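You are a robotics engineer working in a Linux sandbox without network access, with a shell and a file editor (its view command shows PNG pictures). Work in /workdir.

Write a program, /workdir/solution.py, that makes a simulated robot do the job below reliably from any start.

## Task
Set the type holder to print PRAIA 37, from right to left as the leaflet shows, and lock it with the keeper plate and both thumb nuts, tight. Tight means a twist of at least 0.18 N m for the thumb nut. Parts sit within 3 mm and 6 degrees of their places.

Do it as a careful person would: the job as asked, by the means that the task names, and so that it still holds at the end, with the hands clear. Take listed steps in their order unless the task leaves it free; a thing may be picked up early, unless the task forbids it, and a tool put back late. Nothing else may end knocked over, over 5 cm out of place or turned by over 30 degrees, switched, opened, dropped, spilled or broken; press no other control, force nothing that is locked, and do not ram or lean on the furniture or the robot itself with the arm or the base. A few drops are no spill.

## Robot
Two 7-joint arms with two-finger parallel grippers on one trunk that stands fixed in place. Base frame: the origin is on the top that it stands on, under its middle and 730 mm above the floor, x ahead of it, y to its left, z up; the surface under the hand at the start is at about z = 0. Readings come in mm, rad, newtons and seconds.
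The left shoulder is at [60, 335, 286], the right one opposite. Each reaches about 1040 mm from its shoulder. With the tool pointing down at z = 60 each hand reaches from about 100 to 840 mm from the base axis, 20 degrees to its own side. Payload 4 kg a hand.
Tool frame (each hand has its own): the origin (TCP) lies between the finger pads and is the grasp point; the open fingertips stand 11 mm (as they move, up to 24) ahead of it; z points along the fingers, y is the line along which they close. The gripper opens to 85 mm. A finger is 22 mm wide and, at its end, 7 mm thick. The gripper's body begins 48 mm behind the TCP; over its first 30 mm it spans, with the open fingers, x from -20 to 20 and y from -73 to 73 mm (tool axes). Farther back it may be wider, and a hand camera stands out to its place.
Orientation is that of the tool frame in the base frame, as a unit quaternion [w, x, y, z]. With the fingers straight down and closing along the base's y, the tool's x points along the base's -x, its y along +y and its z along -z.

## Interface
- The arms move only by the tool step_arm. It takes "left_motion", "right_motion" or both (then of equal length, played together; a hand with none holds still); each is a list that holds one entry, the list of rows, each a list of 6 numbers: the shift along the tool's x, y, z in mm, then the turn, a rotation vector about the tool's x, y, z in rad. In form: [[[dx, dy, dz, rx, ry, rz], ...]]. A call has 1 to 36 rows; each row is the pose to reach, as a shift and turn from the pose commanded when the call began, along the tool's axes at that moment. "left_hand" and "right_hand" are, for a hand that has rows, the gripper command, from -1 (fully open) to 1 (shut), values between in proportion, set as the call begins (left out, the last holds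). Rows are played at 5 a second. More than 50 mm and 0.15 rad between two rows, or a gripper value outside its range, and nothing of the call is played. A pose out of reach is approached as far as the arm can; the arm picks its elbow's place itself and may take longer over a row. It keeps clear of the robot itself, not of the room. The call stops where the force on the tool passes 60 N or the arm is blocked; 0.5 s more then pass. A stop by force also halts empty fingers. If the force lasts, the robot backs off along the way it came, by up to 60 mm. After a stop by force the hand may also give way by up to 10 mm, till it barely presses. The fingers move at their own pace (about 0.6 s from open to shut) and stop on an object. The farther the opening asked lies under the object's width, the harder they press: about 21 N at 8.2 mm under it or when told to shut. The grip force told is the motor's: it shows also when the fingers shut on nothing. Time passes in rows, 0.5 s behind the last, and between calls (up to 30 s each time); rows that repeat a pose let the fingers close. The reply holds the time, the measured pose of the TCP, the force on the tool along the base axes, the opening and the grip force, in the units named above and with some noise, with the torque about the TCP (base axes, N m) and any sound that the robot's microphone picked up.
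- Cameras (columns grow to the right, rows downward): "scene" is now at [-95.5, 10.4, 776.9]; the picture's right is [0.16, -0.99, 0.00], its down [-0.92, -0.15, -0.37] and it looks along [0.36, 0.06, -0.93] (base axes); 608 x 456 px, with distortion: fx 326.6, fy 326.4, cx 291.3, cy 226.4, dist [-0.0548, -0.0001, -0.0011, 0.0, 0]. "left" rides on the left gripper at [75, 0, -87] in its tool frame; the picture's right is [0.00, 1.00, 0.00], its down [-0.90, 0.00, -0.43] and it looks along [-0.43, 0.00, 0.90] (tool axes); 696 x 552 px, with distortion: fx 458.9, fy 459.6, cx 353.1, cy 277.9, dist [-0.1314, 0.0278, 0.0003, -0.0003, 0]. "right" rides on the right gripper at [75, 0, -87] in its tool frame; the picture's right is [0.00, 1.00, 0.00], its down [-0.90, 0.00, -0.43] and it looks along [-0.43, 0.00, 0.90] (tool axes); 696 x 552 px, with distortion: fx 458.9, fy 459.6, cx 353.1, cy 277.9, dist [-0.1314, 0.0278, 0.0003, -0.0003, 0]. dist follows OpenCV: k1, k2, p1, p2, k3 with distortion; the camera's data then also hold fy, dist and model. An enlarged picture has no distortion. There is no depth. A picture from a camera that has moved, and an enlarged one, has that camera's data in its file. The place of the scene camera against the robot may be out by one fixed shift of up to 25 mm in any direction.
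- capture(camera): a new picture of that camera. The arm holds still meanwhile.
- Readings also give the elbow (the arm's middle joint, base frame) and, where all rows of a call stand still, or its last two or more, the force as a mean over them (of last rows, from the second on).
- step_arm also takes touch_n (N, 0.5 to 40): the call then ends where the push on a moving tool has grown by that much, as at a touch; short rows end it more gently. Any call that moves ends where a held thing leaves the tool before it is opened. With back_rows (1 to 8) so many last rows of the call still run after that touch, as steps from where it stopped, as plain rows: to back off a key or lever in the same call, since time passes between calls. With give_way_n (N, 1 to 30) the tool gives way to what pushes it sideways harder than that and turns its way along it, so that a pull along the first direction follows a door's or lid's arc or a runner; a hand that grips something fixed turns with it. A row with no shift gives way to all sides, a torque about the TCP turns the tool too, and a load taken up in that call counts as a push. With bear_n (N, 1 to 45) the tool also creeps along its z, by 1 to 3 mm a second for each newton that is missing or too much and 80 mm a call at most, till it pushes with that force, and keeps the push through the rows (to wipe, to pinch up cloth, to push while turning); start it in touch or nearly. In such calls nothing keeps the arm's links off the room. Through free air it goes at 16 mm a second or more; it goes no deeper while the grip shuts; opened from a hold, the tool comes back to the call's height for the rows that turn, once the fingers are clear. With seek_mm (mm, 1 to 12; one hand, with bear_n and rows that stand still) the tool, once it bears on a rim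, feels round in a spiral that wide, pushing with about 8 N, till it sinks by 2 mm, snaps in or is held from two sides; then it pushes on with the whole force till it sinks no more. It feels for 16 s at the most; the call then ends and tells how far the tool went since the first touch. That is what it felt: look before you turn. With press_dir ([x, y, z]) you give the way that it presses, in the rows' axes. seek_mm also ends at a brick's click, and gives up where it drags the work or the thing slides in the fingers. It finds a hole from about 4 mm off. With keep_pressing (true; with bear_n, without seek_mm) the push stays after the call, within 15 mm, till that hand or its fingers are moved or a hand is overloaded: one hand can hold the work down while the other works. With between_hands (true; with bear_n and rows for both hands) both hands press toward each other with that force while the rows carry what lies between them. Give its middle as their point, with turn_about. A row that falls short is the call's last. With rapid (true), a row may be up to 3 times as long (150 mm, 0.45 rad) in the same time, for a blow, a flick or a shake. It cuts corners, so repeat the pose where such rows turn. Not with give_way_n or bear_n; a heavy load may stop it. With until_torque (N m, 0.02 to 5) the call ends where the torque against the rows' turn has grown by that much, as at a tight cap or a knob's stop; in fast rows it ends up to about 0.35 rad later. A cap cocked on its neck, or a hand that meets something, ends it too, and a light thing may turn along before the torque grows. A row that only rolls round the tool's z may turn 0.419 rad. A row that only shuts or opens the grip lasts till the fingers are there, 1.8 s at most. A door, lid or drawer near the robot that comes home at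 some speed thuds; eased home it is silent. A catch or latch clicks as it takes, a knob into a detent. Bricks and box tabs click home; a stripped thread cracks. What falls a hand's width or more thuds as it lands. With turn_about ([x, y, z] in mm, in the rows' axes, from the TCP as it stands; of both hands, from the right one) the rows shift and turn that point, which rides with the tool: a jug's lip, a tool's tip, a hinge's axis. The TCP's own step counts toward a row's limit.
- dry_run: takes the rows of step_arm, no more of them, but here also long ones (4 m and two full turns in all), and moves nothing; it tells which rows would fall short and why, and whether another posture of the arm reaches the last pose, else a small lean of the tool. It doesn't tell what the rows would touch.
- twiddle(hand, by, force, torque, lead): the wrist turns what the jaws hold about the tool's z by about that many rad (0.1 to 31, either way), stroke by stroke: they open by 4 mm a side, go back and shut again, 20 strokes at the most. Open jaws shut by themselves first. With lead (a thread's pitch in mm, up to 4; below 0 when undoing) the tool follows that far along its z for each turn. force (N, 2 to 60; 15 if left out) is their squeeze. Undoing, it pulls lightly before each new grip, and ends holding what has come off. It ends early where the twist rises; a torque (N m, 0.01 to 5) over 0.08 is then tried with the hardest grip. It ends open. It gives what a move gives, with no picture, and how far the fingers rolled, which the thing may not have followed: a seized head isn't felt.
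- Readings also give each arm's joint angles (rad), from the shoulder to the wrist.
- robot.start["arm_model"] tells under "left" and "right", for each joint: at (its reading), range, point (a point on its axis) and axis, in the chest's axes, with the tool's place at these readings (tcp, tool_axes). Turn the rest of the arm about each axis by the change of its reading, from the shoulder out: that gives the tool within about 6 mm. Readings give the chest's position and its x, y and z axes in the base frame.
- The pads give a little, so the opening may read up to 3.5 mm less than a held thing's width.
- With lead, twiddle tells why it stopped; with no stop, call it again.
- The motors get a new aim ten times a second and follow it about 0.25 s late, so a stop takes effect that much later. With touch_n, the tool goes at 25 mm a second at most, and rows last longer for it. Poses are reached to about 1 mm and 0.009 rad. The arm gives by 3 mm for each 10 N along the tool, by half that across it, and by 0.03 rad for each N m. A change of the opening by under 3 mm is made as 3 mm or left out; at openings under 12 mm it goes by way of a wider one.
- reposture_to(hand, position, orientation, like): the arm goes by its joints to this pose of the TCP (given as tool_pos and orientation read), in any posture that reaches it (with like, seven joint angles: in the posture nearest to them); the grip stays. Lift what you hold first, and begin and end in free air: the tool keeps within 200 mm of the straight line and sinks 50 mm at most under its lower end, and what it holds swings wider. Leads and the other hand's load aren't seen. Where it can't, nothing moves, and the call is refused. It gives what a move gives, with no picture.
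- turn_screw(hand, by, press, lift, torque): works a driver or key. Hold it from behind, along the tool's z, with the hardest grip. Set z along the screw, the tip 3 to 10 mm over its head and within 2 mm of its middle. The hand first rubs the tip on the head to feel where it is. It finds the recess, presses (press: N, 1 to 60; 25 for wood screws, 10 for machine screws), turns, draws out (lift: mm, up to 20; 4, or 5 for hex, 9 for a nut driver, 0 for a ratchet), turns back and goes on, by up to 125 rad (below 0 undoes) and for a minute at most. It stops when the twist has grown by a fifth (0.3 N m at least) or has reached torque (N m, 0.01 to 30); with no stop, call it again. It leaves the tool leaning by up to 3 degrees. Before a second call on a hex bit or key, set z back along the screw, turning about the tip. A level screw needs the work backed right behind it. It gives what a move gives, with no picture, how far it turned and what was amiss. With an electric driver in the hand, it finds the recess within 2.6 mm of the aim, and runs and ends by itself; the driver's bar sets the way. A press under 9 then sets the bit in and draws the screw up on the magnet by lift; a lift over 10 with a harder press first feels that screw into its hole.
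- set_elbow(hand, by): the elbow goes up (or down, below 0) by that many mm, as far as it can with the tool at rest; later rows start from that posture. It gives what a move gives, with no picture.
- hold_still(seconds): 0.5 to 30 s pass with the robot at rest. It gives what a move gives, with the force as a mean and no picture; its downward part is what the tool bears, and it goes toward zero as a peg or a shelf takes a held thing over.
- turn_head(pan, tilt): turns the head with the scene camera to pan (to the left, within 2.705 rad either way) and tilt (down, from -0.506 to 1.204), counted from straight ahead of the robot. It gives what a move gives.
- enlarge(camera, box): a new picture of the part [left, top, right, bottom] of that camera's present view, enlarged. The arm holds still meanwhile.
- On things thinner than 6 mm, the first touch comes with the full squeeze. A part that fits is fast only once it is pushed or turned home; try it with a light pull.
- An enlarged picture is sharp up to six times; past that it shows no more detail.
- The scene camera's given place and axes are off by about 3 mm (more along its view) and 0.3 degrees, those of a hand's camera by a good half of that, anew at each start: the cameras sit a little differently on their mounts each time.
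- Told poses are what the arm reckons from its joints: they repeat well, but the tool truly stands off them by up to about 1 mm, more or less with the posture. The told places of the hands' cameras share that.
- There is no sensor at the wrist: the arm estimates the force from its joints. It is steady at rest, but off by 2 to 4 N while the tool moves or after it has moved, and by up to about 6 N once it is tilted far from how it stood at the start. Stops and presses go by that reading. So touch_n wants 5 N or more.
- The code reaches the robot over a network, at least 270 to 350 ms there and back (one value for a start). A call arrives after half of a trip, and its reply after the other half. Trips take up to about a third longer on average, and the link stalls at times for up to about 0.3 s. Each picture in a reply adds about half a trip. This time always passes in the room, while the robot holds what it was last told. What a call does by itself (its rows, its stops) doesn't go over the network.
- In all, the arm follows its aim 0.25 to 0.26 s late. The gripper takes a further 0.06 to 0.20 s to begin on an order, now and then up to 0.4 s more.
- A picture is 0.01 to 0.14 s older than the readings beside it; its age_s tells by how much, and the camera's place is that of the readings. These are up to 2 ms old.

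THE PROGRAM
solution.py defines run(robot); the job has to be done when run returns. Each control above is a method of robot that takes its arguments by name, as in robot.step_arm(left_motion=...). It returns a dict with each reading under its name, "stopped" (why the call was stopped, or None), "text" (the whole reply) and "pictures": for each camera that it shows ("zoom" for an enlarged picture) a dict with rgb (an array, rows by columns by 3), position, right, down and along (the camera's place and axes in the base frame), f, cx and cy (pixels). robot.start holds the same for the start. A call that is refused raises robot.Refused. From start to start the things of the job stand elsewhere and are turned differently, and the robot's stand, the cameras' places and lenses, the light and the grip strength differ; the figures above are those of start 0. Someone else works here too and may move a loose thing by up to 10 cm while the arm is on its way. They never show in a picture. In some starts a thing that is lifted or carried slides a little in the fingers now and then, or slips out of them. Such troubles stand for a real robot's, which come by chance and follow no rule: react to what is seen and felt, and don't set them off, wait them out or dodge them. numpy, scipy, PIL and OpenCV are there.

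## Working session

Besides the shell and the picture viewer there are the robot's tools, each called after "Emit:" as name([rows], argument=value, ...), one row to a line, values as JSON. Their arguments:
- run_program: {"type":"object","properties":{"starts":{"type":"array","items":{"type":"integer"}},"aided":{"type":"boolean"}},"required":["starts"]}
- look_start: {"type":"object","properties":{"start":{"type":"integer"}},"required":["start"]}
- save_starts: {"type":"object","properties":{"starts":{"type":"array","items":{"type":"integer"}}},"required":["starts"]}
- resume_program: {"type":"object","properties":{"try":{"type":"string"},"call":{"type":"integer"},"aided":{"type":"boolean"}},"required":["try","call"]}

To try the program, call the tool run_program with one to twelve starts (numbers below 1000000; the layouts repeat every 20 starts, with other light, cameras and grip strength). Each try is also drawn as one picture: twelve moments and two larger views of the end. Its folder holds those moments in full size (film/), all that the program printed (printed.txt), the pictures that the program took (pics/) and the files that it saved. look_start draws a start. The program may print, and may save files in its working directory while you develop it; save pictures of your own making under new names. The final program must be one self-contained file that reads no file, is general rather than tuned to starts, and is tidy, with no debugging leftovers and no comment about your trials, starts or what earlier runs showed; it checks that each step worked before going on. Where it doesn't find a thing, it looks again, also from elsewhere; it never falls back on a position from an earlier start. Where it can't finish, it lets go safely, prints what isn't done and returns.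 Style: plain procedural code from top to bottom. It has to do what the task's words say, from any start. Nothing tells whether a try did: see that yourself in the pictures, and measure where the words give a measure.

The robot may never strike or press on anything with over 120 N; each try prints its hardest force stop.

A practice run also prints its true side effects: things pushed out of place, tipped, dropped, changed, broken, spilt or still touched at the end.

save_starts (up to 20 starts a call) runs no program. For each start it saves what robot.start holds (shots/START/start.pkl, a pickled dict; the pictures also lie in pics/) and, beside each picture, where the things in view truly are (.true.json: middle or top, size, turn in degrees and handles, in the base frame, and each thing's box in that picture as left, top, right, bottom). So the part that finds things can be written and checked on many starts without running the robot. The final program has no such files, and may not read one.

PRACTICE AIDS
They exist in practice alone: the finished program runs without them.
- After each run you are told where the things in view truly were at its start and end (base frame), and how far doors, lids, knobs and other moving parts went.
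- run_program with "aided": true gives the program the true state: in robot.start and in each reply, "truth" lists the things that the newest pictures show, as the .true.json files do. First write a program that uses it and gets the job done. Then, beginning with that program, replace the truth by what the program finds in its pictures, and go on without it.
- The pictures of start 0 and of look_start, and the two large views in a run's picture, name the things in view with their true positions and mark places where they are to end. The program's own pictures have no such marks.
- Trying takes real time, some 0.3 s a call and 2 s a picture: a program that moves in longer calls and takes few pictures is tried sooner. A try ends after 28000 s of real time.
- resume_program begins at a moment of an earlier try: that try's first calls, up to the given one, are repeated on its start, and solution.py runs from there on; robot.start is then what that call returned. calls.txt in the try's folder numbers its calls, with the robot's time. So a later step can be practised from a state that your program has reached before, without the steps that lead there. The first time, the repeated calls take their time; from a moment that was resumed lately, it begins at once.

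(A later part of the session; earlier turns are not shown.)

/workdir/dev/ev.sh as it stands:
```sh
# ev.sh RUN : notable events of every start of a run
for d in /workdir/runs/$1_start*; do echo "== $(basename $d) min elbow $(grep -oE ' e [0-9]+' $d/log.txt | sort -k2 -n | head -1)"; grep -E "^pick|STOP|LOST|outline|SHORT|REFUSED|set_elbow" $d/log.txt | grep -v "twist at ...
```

Emit:
run_program(starts=[227,230,231,232,233,234,235,236,237,238,239])

```text
start 227: the program ran to its end; ended at 1250 s after 479 calls; force stops 0; side effects: none; picture: runs/031_start227/film.png
truly, at the start (base frame, mm): type holder middle [301.0, -48.0, 23.0], turned -84.0 degrees; letter p slug middle [91.0, -70.0, 12.0], turned 142.0 degrees; letter r slug middle [278.0, -311.0, 12.0], turned 85.0 degrees; letter a slug middle [247.0, 216.0, 12.0], turned 69.0 degrees; letter i slug middle [152.0, -229.0, 12.0], turned 13.0 degrees; letter a slug middle [373.0, 127.0, 12.0], turned -6.0 degrees; figure three slug middle [156.0, 64.0, 12.0], turned 135.0 degrees; figure seven slug middle [110.0, 55.0, 12.0], turned 177.0 degrees; keeper plate middle [161.0, -83.0, 4.0], turned 83.0 degrees; thumb nut middle [294.0, -209.0, 8.0], turned -162.0 degrees; thumb nut middle [361.0, -266.0, 8.0], turned -133.0 degrees; heel tip middle [260.0, -467.0, 135.0], turned -90.0 degrees; heel lift middle [260.0, -467.0, 126.0], turned -90.0 degrees; heel trim middle [260.0, -467.0, 118.0], turned -90.0 degrees; lasted sandal middle [260.0, -558.0, 74.0], turned -90.0 degrees; cracked heel block middle [260.0, -468.0, 101.0], turned -90.0 degrees
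truly, at the end (base frame, mm): type holder middle [300.0, -48.0, 23.0], turned -84.0 degrees; letter p slug middle [261.0, -106.0, 26.0], turned -84.0 degrees; letter r slug middle [259.0, -90.0, 26.0], turned -84.0 degrees; letter a slug middle [254.0, -42.0, 26.0], turned -84.0 degrees; letter i slug middle [256.0, -58.0, 26.0], turned -84.0 degrees; letter a slug middle [258.0, -73.0, 26.0], turned -84.0 degrees; figure three slug middle [252.0, -16.0, 26.0], turned -84.0 degrees; figure seven slug middle [250.0, 0.0, 26.0], turned -84.0 degrees; keeper plate middle [255.0, -53.0, 26.0], turned 96.0 degrees; thumb nut middle [264.0, -136.0, 38.0], turned -174.0 degrees; thumb nut middle [247.0, 31.0, 38.0], turned -175.0 degrees; lasted sandal middle [260.0, -558.0, 74.0], turned -90.0 degrees; scrap tray middle [220.0, -795.0, 15.0], turned -90.0 degrees; heel tip middle [260.0, -467.0, 135.0], turned -90.0 degrees; heel lift middle [260.0, -467.0, 126.0], turned -90.0 degrees; heel trim middle [260.0, -467.0, 118.0], turned -90.0 degrees
set 10 picks 16 lost 1 touch 3

start 230: the program ran to its end; ended at 786 s after 262 calls; force stops 0; side effects: none; picture: runs/031_start230/film.png
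truly, at the start (base frame, mm): type holder middle [429.0, 61.0, 23.0], turned -93.0 degrees; letter p slug middle [466.0, 228.0, 12.0], turned -36.0 degrees; letter r slug middle [425.0, -249.0, 12.0], turned -77.0 degrees; letter a slug middle [313.0, 140.0, 12.0], turned 21.0 degrees; letter i slug middle [271.0, -169.0, 12.0], turned 66.0 degrees; letter a slug middle [306.0, -28.0, 12.0], turned -139.0 degrees; figure three slug middle [309.0, 286.0, 12.0], turned -78.0 degrees; figure seven slug middle [313.0, -79.0, 12.0], turned -148.0 degrees; keeper plate middle [211.0, 80.0, 4.0], turned -113.0 degrees; thumb nut middle [391.0, -89.0, 8.0], turned 165.0 degrees; thumb nut middle [455.0, -131.0, 8.0], turned -7.0 degrees; heel tip middle [360.0, -367.0, 135.0], turned -90.0 degrees; heel lift middle [360.0, -367.0, 126.0], turned -90.0 degrees; heel trim middle [360.0, -367.0, 118.0], turned -90.0 degrees; foil die leaflet middle [629.0, 245.0, 133.0], turned -90.0 degrees; figure four slug middle [400.0, 215.0, 12.0], turned -90.0 degrees
truly, at the end (base frame, mm): type holder middle [430.0, 61.0, 23.0], turned -93.0 degrees; letter p slug middle [381.0, 10.0, 26.0], turned -93.0 degrees; letter r slug middle [382.0, 26.0, 26.0], turned -93.0 degrees; letter a slug middle [383.0, 43.0, 26.0], turned -93.0 degrees; letter i slug middle [384.0, 58.0, 26.0], turned 87.0 degrees; letter a slug middle [385.0, 73.0, 26.0], turned -93.0 degrees; figure three slug middle [387.0, 100.0, 26.0], turned -93.0 degrees; figure seven slug middle [387.0, 116.0, 26.0], turned -93.0 degrees; keeper plate middle [385.0, 63.0, 26.0], turned -93.0 degrees; thumb nut middle [389.0, 147.0, 38.0], turned 178.0 degrees; thumb nut middle [379.0, -21.0, 38.0], turned -4.0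 degrees; scrap tray middle [320.0, -695.0, 15.0], turned -90.0 degrees; lasted sandal middle [360.0, -458.0, 74.0], turned -90.0 degrees; heeling cradle middle [360.0, -455.0, 48.0], turned -90.0 degrees; heel tip middle [360.0, -367.0, 135.0], turned -90.0 degrees; heel lift middle [360.0, -367.0, 126.0], turned -90.0 degrees
set 10 picks 10 lost 0 touch 2

start 231: the program ran to its end; ended at 1220 s after 469 calls; force stops 0; side effects: none; picture: runs/031_start231/film.png
truly, at the start (base frame, mm): type holder middle [371.0, 11.0, 23.0], turned -91.0 degrees; letter p slug middle [215.0, 167.0, 12.0], turned 149.0 degrees; letter r slug middle [365.0, -271.0, 12.0], turned 36.0 degrees; letter a slug middle [209.0, -142.0, 12.0], turned -58.0 degrees; letter i slug middle [132.0, 41.0, 12.0], turned -161.0 degrees; letter a slug middle [323.0, 269.0, 12.0], turned -56.0 degrees; figure three slug middle [88.0, 136.0, 12.0], turned -109.0 degrees; figure seven slug middle [139.0, -16.0, 12.0], turned 81.0 degrees; keeper plate middle [229.0, 16.0, 4.0], turned -94.0 degrees; thumb nut middle [356.0, -135.0, 8.0], turned 25.0 degrees; thumb nut middle [425.0, -138.0, 8.0], turned -145.0 degrees; foil die leaflet middle [573.0, 195.0, 133.0], turned -90.0 degrees; heel tip middle [310.0, -417.0, 135.0], turned -90.0 degrees; heel lift middle [310.0, -418.0, 126.0], turned -90.0 degrees; figure four slug middle [350.0, 165.0, 12.0], turned -90.0 degrees; heel trim middle [310.0, -418.0, 118.0], turned -90.0 degrees
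truly, at the end (base frame, mm): type holder middle [371.0, 11.0, 23.0], turned -91.0 degrees; letter p slug middle [325.0, -41.0, 26.0], turned -91.0 degrees; letter r slug middle [325.0, -26.0, 26.0], turned -91.0 degrees; letter a slug middle [326.0, -8.0, 26.0], turned -91.0 degrees; letter i slug middle [326.0, 7.0, 26.0], turned 89.0 degrees; letter a slug middle [326.0, 23.0, 26.0], turned -92.0 degrees; figure three slug middle [326.0, 49.0, 26.0], turned -91.0 degrees; figure seven slug middle [327.0, 65.0, 26.0], turned -91.0 degrees; keeper plate middle [326.0, 12.0, 26.0], turned -91.0 degrees; thumb nut middle [328.0, 96.0, 38.0], turned 35.0 degrees; thumb nut middle [324.0, -72.0, 38.0], turned 180.0 degrees; scrap tray middle [270.0, -745.0, 15.0], turned -90.0 degrees; lasted sandal middle [310.0, -508.0, 74.0], turned -90.0 degrees; heeling cradle middle [310.0, -505.0, 48.0], turned -90.0 degrees; heel tip middle [310.0, -417.0, 135.0], turned -90.0 degrees; heel lift middle [310.0, -418.0, 126.0], turned -90.0 degrees
set 10 picks 17 lost 3 touch 3

start 232: the program ran to its end; ended at 903 s after 306 calls; force stops 0; side effects: none; picture: runs/031_start232/film.png
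truly, at the start (base frame, mm): type holder middle [412.0, 13.0, 23.0], turned -97.0 degrees; letter p slug middle [143.0, 88.0, 12.0], turned 135.0 degrees; letter r slug middle [184.0, -92.0, 12.0], turned -86.0 degrees; letter a slug middle [245.0, 175.0, 12.0], turned -15.0 degrees; letter i slug middle [277.0, -164.0, 12.0], turned 102.0 degrees; letter a slug middle [307.0, 244.0, 12.0], turned 94.0 degrees; figure three slug middle [421.0, 214.0, 12.0], turned 1.0 degrees; figure seven slug middle [488.0, -280.0, 12.0], turned -65.0 degrees; keeper plate middle [260.0, -21.0, 4.0], turned -103.0 degrees; thumb nut middle [435.0, -213.0, 8.0], turned 172.0 degrees; thumb nut middle [294.0, -255.0, 8.0], turned -53.0 degrees; heel tip middle [360.0, -418.0, 135.0], turned -90.0 degrees; heel lift middle [360.0, -418.0, 126.0], turned -90.0 degrees; heel trim middle [360.0, -418.0, 118.0], turned -90.0 degrees; cracked heel block middle [360.0, -418.0, 101.0], turned -90.0 degrees; heel leaflet middle [629.0, -248.0, 133.0], turned -90.0 degrees
truly, at the end (base frame, mm): type holder middle [411.0, 12.0, 23.0], turned -97.0 degrees; letter p slug middle [360.0, -35.0, 26.0], turned -97.0 degrees; letter r slug middle [362.0, -19.0, 26.0], turned -97.0 degrees; letter a slug middle [368.0, 28.0, 26.0], turned -97.0 degrees; letter i slug middle [366.0, 13.0, 26.0], turned 83.0 degrees; letter a slug middle [364.0, -2.0, 26.0], turned -97.0 degrees; figure three slug middle [371.0, 55.0, 26.0], turned -97.0 degrees; figure seven slug middle [372.0, 70.0, 26.0], turned -97.0 degrees; keeper plate middle [366.0, 17.0, 26.0], turned -97.0 degrees; thumb nut middle [357.0, -66.0, 38.0], turned 178.0 degrees; thumb nut middle [376.0, 101.0, 38.0], turned -34.0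 degrees; scrap tray middle [320.0, -745.0, 15.0], turned -90.0 degrees; lasted sandal middle [360.0, -508.0, 74.0], turned -90.0 degrees; heeling cradle middle [360.0, -505.0, 48.0], turned -90.0 degrees; heel tip middle [360.0, -418.0, 135.0], turned -90.0 degrees; heel lift middle [360.0, -418.0, 126.0], turned -90.0 degrees
set 10 picks 12 lost 0 touch 2

start 233: the program ran to its end; ended at 1097 s after 393 calls; force stops 0; side effects: none; picture: runs/031_start233/film.png
truly, at the start (base frame, mm): type holder middle [410.0, -30.0, 23.0], turned -97.0 degrees; letter p slug middle [223.0, 130.0, 12.0], turned -147.0 degrees; letter r slug middle [324.0, -285.0, 12.0], turned 40.0 degrees; letter a slug middle [192.0, -26.0, 12.0], turned 39.0 degrees; letter i slug middle [229.0, -203.0, 12.0], turned 150.0 degrees; letter a slug middle [230.0, 211.0, 12.0], turned 46.0 degrees; figure three slug middle [308.0, 151.0, 12.0], turned -29.0 degrees; figure seven slug middle [243.0, -276.0, 12.0], turned 168.0 degrees; keeper plate middle [263.0, -60.0, 4.0], turned -91.0 degrees; thumb nut middle [413.0, -196.0, 8.0], turned 131.0 degrees; thumb nut middle [282.0, -202.0, 8.0], turned 160.0 degrees; heel tip middle [360.0, -467.0, 135.0], turned -90.0 degrees; heel lift middle [360.0, -467.0, 126.0], turned -90.0 degrees; heel trim middle [360.0, -467.0, 118.0], turned -90.0 degrees; foil die leaflet middle [624.0, 170.0, 133.0], turned -92.0 degrees; cracked heel block middle [360.0, -468.0, 101.0], turned -90.0 degrees
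truly, at the end (base frame, mm): type holder middle [410.0, -30.0, 23.0], turned -97.0 degrees; letter p slug middle [358.0, -77.0, 26.0], turned -97.0 degrees; letter r slug middle [360.0, -62.0, 26.0], turned -97.0 degrees; letter a slug middle [362.0, -45.0, 26.0], turned -97.0 degrees; letter i slug middle [264.0, -65.0, 12.0], turned 89.0 degrees; letter a slug middle [264.0, -49.0, 12.0], turned -91.0 degrees; figure three slug middle [369.0, 13.0, 26.0], turned -97.0 degrees; figure seven slug middle [370.0, 28.0, 26.0], turned -96.0 degrees; keeper plate middle [364.0, -24.0, 26.0], turned -96.0 degrees; thumb nut middle [355.0, -108.0, 38.0], turned 107.0 degrees; thumb nut middle [374.0, 59.0, 38.0], turned -177.0 degrees; scrap tray middle [320.0, -795.0, 15.0], turned -90.0 degrees; lasted sandal middle [360.0, -558.0, 74.0], turned -90.0 degrees; heel tip middle [360.0, -467.0, 135.0], turned -90.0 degrees; heel lift middle [360.0, -467.0, 126.0], turned -90.0 degrees; heel trim middle [360.0, -467.0, 118.0], turned -90.0 degrees
set 10 picks 15 lost 2 touch 6

start 234: the program ran to its end; ended at 1090 s after 431 calls; force stops 0; side effects: none; picture: runs/031_start234/film.png
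truly, at the start (base frame, mm): type holder middle [402.0, 123.0, 23.0], turned -82.0 degrees; letter p slug middle [224.0, 155.0, 12.0], turned 10.0 degrees; letter r slug middle [240.0, -113.0, 12.0], turned 148.0 degrees; letter a slug middle [455.0, 346.0, 12.0], turned 143.0 degrees; letter i slug middle [401.0, -183.0, 12.0], turned -10.0 degrees; letter a slug middle [335.0, 293.0, 12.0], turned 119.0 degrees; figure three slug middle [248.0, 94.0, 12.0], turned 109.0 degrees; figure seven slug middle [202.0, -15.0, 12.0], turned 77.0 degrees; keeper plate middle [150.0, 144.0, 4.0], turned 105.0 degrees; thumb nut middle [341.0, -37.0, 8.0], turned 178.0 degrees; thumb nut middle [430.0, -36.0, 8.0], turned 6.0 degrees; heel leaflet middle [629.0, -148.0, 133.0], turned -90.0 degrees; heel tip middle [360.0, -318.0, 135.0], turned -90.0 degrees; heel lift middle [360.0, -318.0, 126.0], turned -90.0 degrees; heel trim middle [360.0, -318.0, 118.0], turned -90.0 degrees; cracked heel block middle [360.0, -318.0, 101.0], turned -90.0 degrees
truly, at the end (base frame, mm): type holder middle [402.0, 123.0, 23.0], turned -82.0 degrees; letter p slug middle [364.0, 64.0, 26.0], turned -82.0 degrees; letter r slug middle [362.0, 80.0, 26.0], turned -82.0 degrees; letter a slug middle [360.0, 97.0, 26.0], turned -82.0 degrees; letter i slug middle [357.0, 112.0, 26.0], turned 98.0 degrees; letter a slug middle [355.0, 127.0, 26.0], turned -82.0 degrees; figure three slug middle [352.0, 154.0, 26.0], turned -82.0 degrees; figure seven slug middle [350.0, 169.0, 26.0], turned -82.0 degrees; keeper plate middle [357.0, 117.0, 26.0], turned 98.0 degrees; thumb nut middle [345.0, 200.0, 38.0], turned -171.0 degrees; thumb nut middle [369.0, 34.0, 38.0], turned 9.0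 degrees; scrap tray middle [320.0, -645.0, 15.0], turned -90.0 degrees; lasted sandal middle [360.0, -408.0, 74.0], turned -90.0 degrees
set 10 picks 18 lost 3 touch 3

start 235: the program ran to its end; ended at 1120 s after 420 calls; force stops 0; side effects: none; picture: runs/031_start235/film.png
truly, at the start (base frame, mm): type holder middle [376.0, 23.0, 23.0], turned -92.0 degrees; letter p slug middle [99.0, 16.0, 12.0], turned 107.0 degrees; letter r slug middle [112.0, -182.0, 12.0], turned -81.0 degrees; letter a slug middle [113.0, 69.0, 12.0], turned 151.0 degrees; letter i slug middle [197.0, -275.0, 12.0], turned 70.0 degrees; letter a slug middle [292.0, 248.0, 12.0], turned 34.0 degrees; figure three slug middle [223.0, 165.0, 12.0], turned -61.0 degrees; figure seven slug middle [216.0, -147.0, 12.0], turned 53.0 degrees; keeper plate middle [212.0, 24.0, 4.0], turned -108.0 degrees; thumb nut middle [267.0, -135.0, 8.0], turned -60.0 degrees; thumb nut middle [297.0, -241.0, 8.0], turned 141.0 degrees; heel leaflet middle [579.0, -248.0, 133.0], turned -90.0 degrees; heel tip middle [310.0, -417.0, 135.0], turned -90.0 degrees; heel lift middle [310.0, -418.0, 126.0], turned -90.0 degrees; heel trim middle [310.0, -418.0, 118.0], turned -90.0 degrees; foil die leaflet middle [581.0, 199.0, 133.0], turned -90.0 degrees
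truly, at the end (base frame, mm): type holder middle [376.0, 23.0, 23.0], turned -92.0 degrees; letter p slug middle [328.0, -28.0, 26.0], turned -92.0 degrees; letter r slug middle [329.0, -12.0, 26.0], turned -92.0 degrees; letter a slug middle [330.0, 5.0, 26.0], turned -92.0 degrees; letter i slug middle [330.0, 20.0, 26.0], turned 88.0 degrees; letter a slug middle [331.0, 36.0, 26.0], turned -92.0 degrees; figure three slug middle [332.0, 62.0, 26.0], turned -92.0 degrees; figure seven slug middle [333.0, 78.0, 26.0], turned -92.0 degrees; keeper plate middle [330.0, 25.0, 26.0], turned -92.0 degrees; thumb nut middle [327.0, -59.0, 38.0], turned -103.0 degrees; thumb nut middle [334.0, 109.0, 38.0], turned 145.0 degrees; scrap tray middle [270.0, -745.0, 15.0], turned -90.0 degrees; lasted sandal middle [310.0, -508.0, 74.0], turned -90.0 degrees; heeling cradle middle [310.0, -505.0, 48.0], turned -90.0 degrees; heel tip middle [310.0, -417.0, 135.0], turned -90.0 degrees; heel lift middle [310.0, -418.0, 126.0], turned -90.0 degrees
set 10 picks 18 lost 1 touch 6

start 236: the program ran to its end; ended at 982 s after 362 calls; force stops 0; side effects: none; picture: runs/031_start236/film.png
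truly, at the start (base frame, mm): type holder middle [424.0, 25.0, 23.0], turned -86.0 degrees; letter p slug middle [218.0, 207.0, 12.0], turned -2.0 degrees; letter r slug middle [233.0, -246.0, 12.0], turned 110.0 degrees; letter a slug middle [383.0, 216.0, 12.0], turned -107.0 degrees; letter i slug middle [325.0, -158.0, 12.0], turned 126.0 degrees; letter a slug middle [306.0, -113.0, 12.0], turned -11.0 degrees; figure three slug middle [268.0, 234.0, 12.0], turned 125.0 degrees; figure seven slug middle [204.0, -35.0, 12.0], turned 48.0 degrees; keeper plate middle [265.0, 20.0, 4.0], turned -85.0 degrees; thumb nut middle [456.0, -129.0, 8.0], turned 22.0 degrees; thumb nut middle [453.0, -250.0, 8.0], turned 15.0 degrees; heel tip middle [360.0, -418.0, 135.0], turned -90.0 degrees; heel lift middle [360.0, -418.0, 126.0], turned -90.0 degrees; heel trim middle [360.0, -418.0, 118.0], turned -90.0 degrees; foil die leaflet middle [635.0, 196.0, 133.0], turned -91.0 degrees; cracked heel block middle [360.0, -418.0, 101.0], turned -90.0 degrees
truly, at the end (base frame, mm): type holder middle [424.0, 25.0, 23.0], turned -86.0 degrees; letter p slug middle [383.0, -31.0, 26.0], turned -86.0 degrees; letter r slug middle [381.0, -16.0, 26.0], turned -86.0 degrees; letter a slug middle [378.0, 32.0, 26.0], turned -86.0 degrees; letter i slug middle [379.0, 17.0, 26.0], turned 94.0 degrees; letter a slug middle [380.0, 2.0, 26.0], turned -86.0 degrees; figure three slug middle [376.0, 59.0, 26.0], turned -86.0 degrees; figure seven slug middle [375.0, 75.0, 26.0], turned -86.0 degrees; keeper plate middle [379.0, 22.0, 26.0], turned -86.0 degrees; thumb nut middle [384.0, -62.0, 38.0], turned 39.0 degrees; thumb nut middle [373.0, 106.0, 38.0], turned 14.0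 degrees; scrap tray middle [320.0, -745.0, 15.0], turned -90.0 degrees; lasted sandal middle [360.0, -508.0, 74.0], turned -90.0 degrees; heeling cradle middle [360.0, -505.0, 48.0], turned -90.0 degrees; heel tip middle [360.0, -418.0, 135.0], turned -90.0 degrees; heel lift middle [360.0, -418.0, 126.0], turned -90.0 degrees
set 10 picks 14 lost 0 touch 7

start 237: the program ran to its end; ended at 1575 s after 656 calls; force stops 0; side effects: none; picture: runs/031_start237/film.png
truly, at the start (base frame, mm): type holder middle [425.0, 122.0, 23.0], turned -88.0 degrees; letter p slug middle [338.0, 362.0, 12.0], turned 20.0 degrees; letter r slug middle [130.0, 89.0, 12.0], turned 82.0 degrees; letter a slug middle [205.0, 245.0, 12.0], turned -146.0 degrees; letter i slug middle [448.0, -36.0, 12.0], turned -130.0 degrees; letter a slug middle [278.0, 243.0, 12.0], turned 158.0 degrees; figure three slug middle [189.0, 129.0, 12.0], turned -139.0 degrees; figure seven slug middle [198.0, 85.0, 12.0], turned -83.0 degrees; keeper plate middle [294.0, 112.0, 4.0], turned -87.0 degrees; thumb nut middle [363.0, -38.0, 8.0], turned -150.0 degrees; thumb nut middle [436.0, -117.0, 8.0], turned 100.0 degrees; foil die leaflet middle [634.0, 316.0, 133.0], turned -90.0 degrees; figure four slug middle [400.0, 265.0, 12.0], turned -90.0 degrees; heel tip middle [360.0, -318.0, 135.0], turned -90.0 degrees; heel lift middle [360.0, -318.0, 126.0], turned -90.0 degrees; heel trim middle [360.0, -318.0, 118.0], turned -90.0 degrees
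truly, at the end (base frame, mm): type holder middle [425.0, 122.0, 23.0], turned -88.0 degrees; letter p slug middle [382.0, 67.0, 26.0], turned -88.0 degrees; letter r slug middle [382.0, 83.0, 26.0], turned -88.0 degrees; letter a slug middle [381.0, 100.0, 26.0], turned -88.0 degrees; letter i slug middle [380.0, 115.0, 26.0], turned -88.0 degrees; letter a slug middle [380.0, 131.0, 26.0], turned -87.0 degrees; figure three slug middle [378.0, 158.0, 26.0], turned -87.0 degrees; figure seven slug middle [378.0, 174.0, 26.0], turned -88.0 degrees; keeper plate middle [380.0, 121.0, 26.0], turned -88.0 degrees; thumb nut middle [363.0, -38.0, 8.0], turned -150.0 degrees; thumb nut middle [436.0, -117.0, 8.0], turned 100.0 degrees; scrap tray middle [320.0, -645.0, 15.0], turned -90.0 degrees; lasted sandal middle [360.0, -408.0, 74.0], turned -90.0 degrees
Not done. Still to be set: plate, nut, nut
set 7 picks 9 lost 1 touch 1

start 238: the program ran to its end; ended at 865 s after 314 calls; force stops 0; side effects: none; picture: runs/031_start238/film.png
truly, at the start (base frame, mm): type holder middle [426.0, 68.0, 23.0], turned -91.0 degrees; letter p slug middle [141.0, 181.0, 12.0], turned 170.0 degrees; letter r slug middle [208.0, -68.0, 12.0], turned 34.0 degrees; letter a slug middle [206.0, 152.0, 12.0], turned 29.0 degrees; letter i slug middle [306.0, -99.0, 12.0], turned -142.0 degrees; letter a slug middle [205.0, 35.0, 12.0], turned 38.0 degrees; figure three slug middle [198.0, 314.0, 12.0], turned -82.0 degrees; figure seven slug middle [412.0, -190.0, 12.0], turned 135.0 degrees; keeper plate middle [295.0, 66.0, 4.0], turned -86.0 degrees; thumb nut middle [467.0, -77.0, 8.0], turned -23.0 degrees; thumb nut middle [463.0, -126.0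, 8.0], turned 91.0 degrees; foil die leaflet middle [622.0, 239.0, 133.0], turned -89.0 degrees; figure four slug middle [400.0, 215.0, 12.0], turned -90.0 degrees; heel tip middle [360.0, -367.0, 135.0], turned -90.0 degrees; heel leaflet middle [629.0, -198.0, 133.0], turned -90.0 degrees; heel lift middle [360.0, -367.0, 126.0], turned -90.0 degrees
truly, at the end (base frame, mm): type holder middle [426.0, 68.0, 23.0], turned -91.0 degrees; letter p slug middle [379.0, 15.0, 26.0], turned -91.0 degrees; letter r slug middle [380.0, 31.0, 26.0], turned -91.0 degrees; letter a slug middle [381.0, 80.0, 26.0], turned -91.0 degrees; letter i slug middle [381.0, 63.0, 26.0], turned 89.0 degrees; letter a slug middle [380.0, 48.0, 26.0], turned -91.0 degrees; figure three slug middle [381.0, 106.0, 26.0], turned -91.0 degrees; figure seven slug middle [382.0, 122.0, 26.0], turned -91.0 degrees; keeper plate middle [381.0, 69.0, 26.0], turned -91.0 degrees; thumb nut middle [382.0, 153.0, 38.0], turned 4.0 degrees; thumb nut middle [379.0, -15.0, 38.0], turned 104.0 degrees; scrap tray middle [320.0, -695.0, 15.0], turned -90.0 degrees; lasted sandal middle [360.0, -458.0, 74.0], turned -90.0 degrees; heeling cradle middle [360.0, -455.0, 48.0], turned -90.0 degrees; heel tip middle [360.0, -367.0, 135.0], turned -90.0 degrees; heel lift middle [360.0, -367.0, 126.0], turned -90.0 degrees
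set 10 picks 11 lost 0 touch 2

start 239: the program ran to its end; ended at 957 s after 355 calls; force stops 0; side effects: none; picture: runs/031_start239/film.png
truly, at the start (base frame, mm): type holder middle [417.0, 127.0, 23.0], turned -85.0 degrees; letter p slug middle [384.0, 380.0, 12.0], turned -90.0 degrees; letter r slug middle [407.0, -75.0, 12.0], turned 122.0 degrees; letter a slug middle [195.0, 67.0, 12.0], turned -147.0 degrees; letter i slug middle [308.0, -168.0, 12.0], turned -165.0 degrees; letter a slug middle [273.0, 277.0, 12.0], turned 149.0 degrees; figure three slug middle [166.0, 22.0, 12.0], turned -64.0 degrees; figure seven slug middle [287.0, -98.0, 12.0], turned -18.0 degrees; keeper plate middle [279.0, 111.0, 4.0], turned -97.0 degrees; thumb nut middle [399.0, -23.0, 8.0], turned -4.0 degrees; thumb nut middle [389.0, -143.0, 8.0], turned -30.0 degrees; heel tip middle [360.0, -317.0, 135.0], turned -90.0 degrees; heel lift middle [360.0, -317.0, 126.0], turned -90.0 degrees; heel trim middle [360.0, -317.0, 118.0], turned -90.0 degrees; cracked heel block middle [360.0, -318.0, 101.0], turned -90.0 degrees; figure four slug middle [400.0, 265.0, 12.0], turned -90.0 degrees
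truly, at the end (base frame, mm): type holder middle [417.0, 127.0, 23.0], turned -86.0 degrees; letter p slug middle [376.0, 71.0, 26.0], turned -86.0 degrees; letter r slug middle [374.0, 86.0, 26.0], turned -86.0 degrees; letter a slug middle [373.0, 104.0, 26.0], turned -86.0 degrees; letter i slug middle [372.0, 119.0, 26.0], turned -86.0 degrees; letter a slug middle [371.0, 135.0, 26.0], turned -85.0 degrees; figure three slug middle [369.0, 161.0, 26.0], turned -86.0 degrees; figure seven slug middle [368.0, 177.0, 26.0], turned -86.0 degrees; keeper plate middle [372.0, 124.0, 26.0], turned -86.0 degrees; thumb nut middle [378.0, 40.0, 38.0], turned 9.0 degrees; thumb nut middle [365.0, 207.0, 38.0], turned -25.0 degrees; scrap tray middle [320.0, -645.0, 15.0], turned -90.0 degrees; lasted sandal middle [360.0, -408.0, 74.0], turned -90.0 degrees
set 10 picks 12 lost 1 touch 7
```

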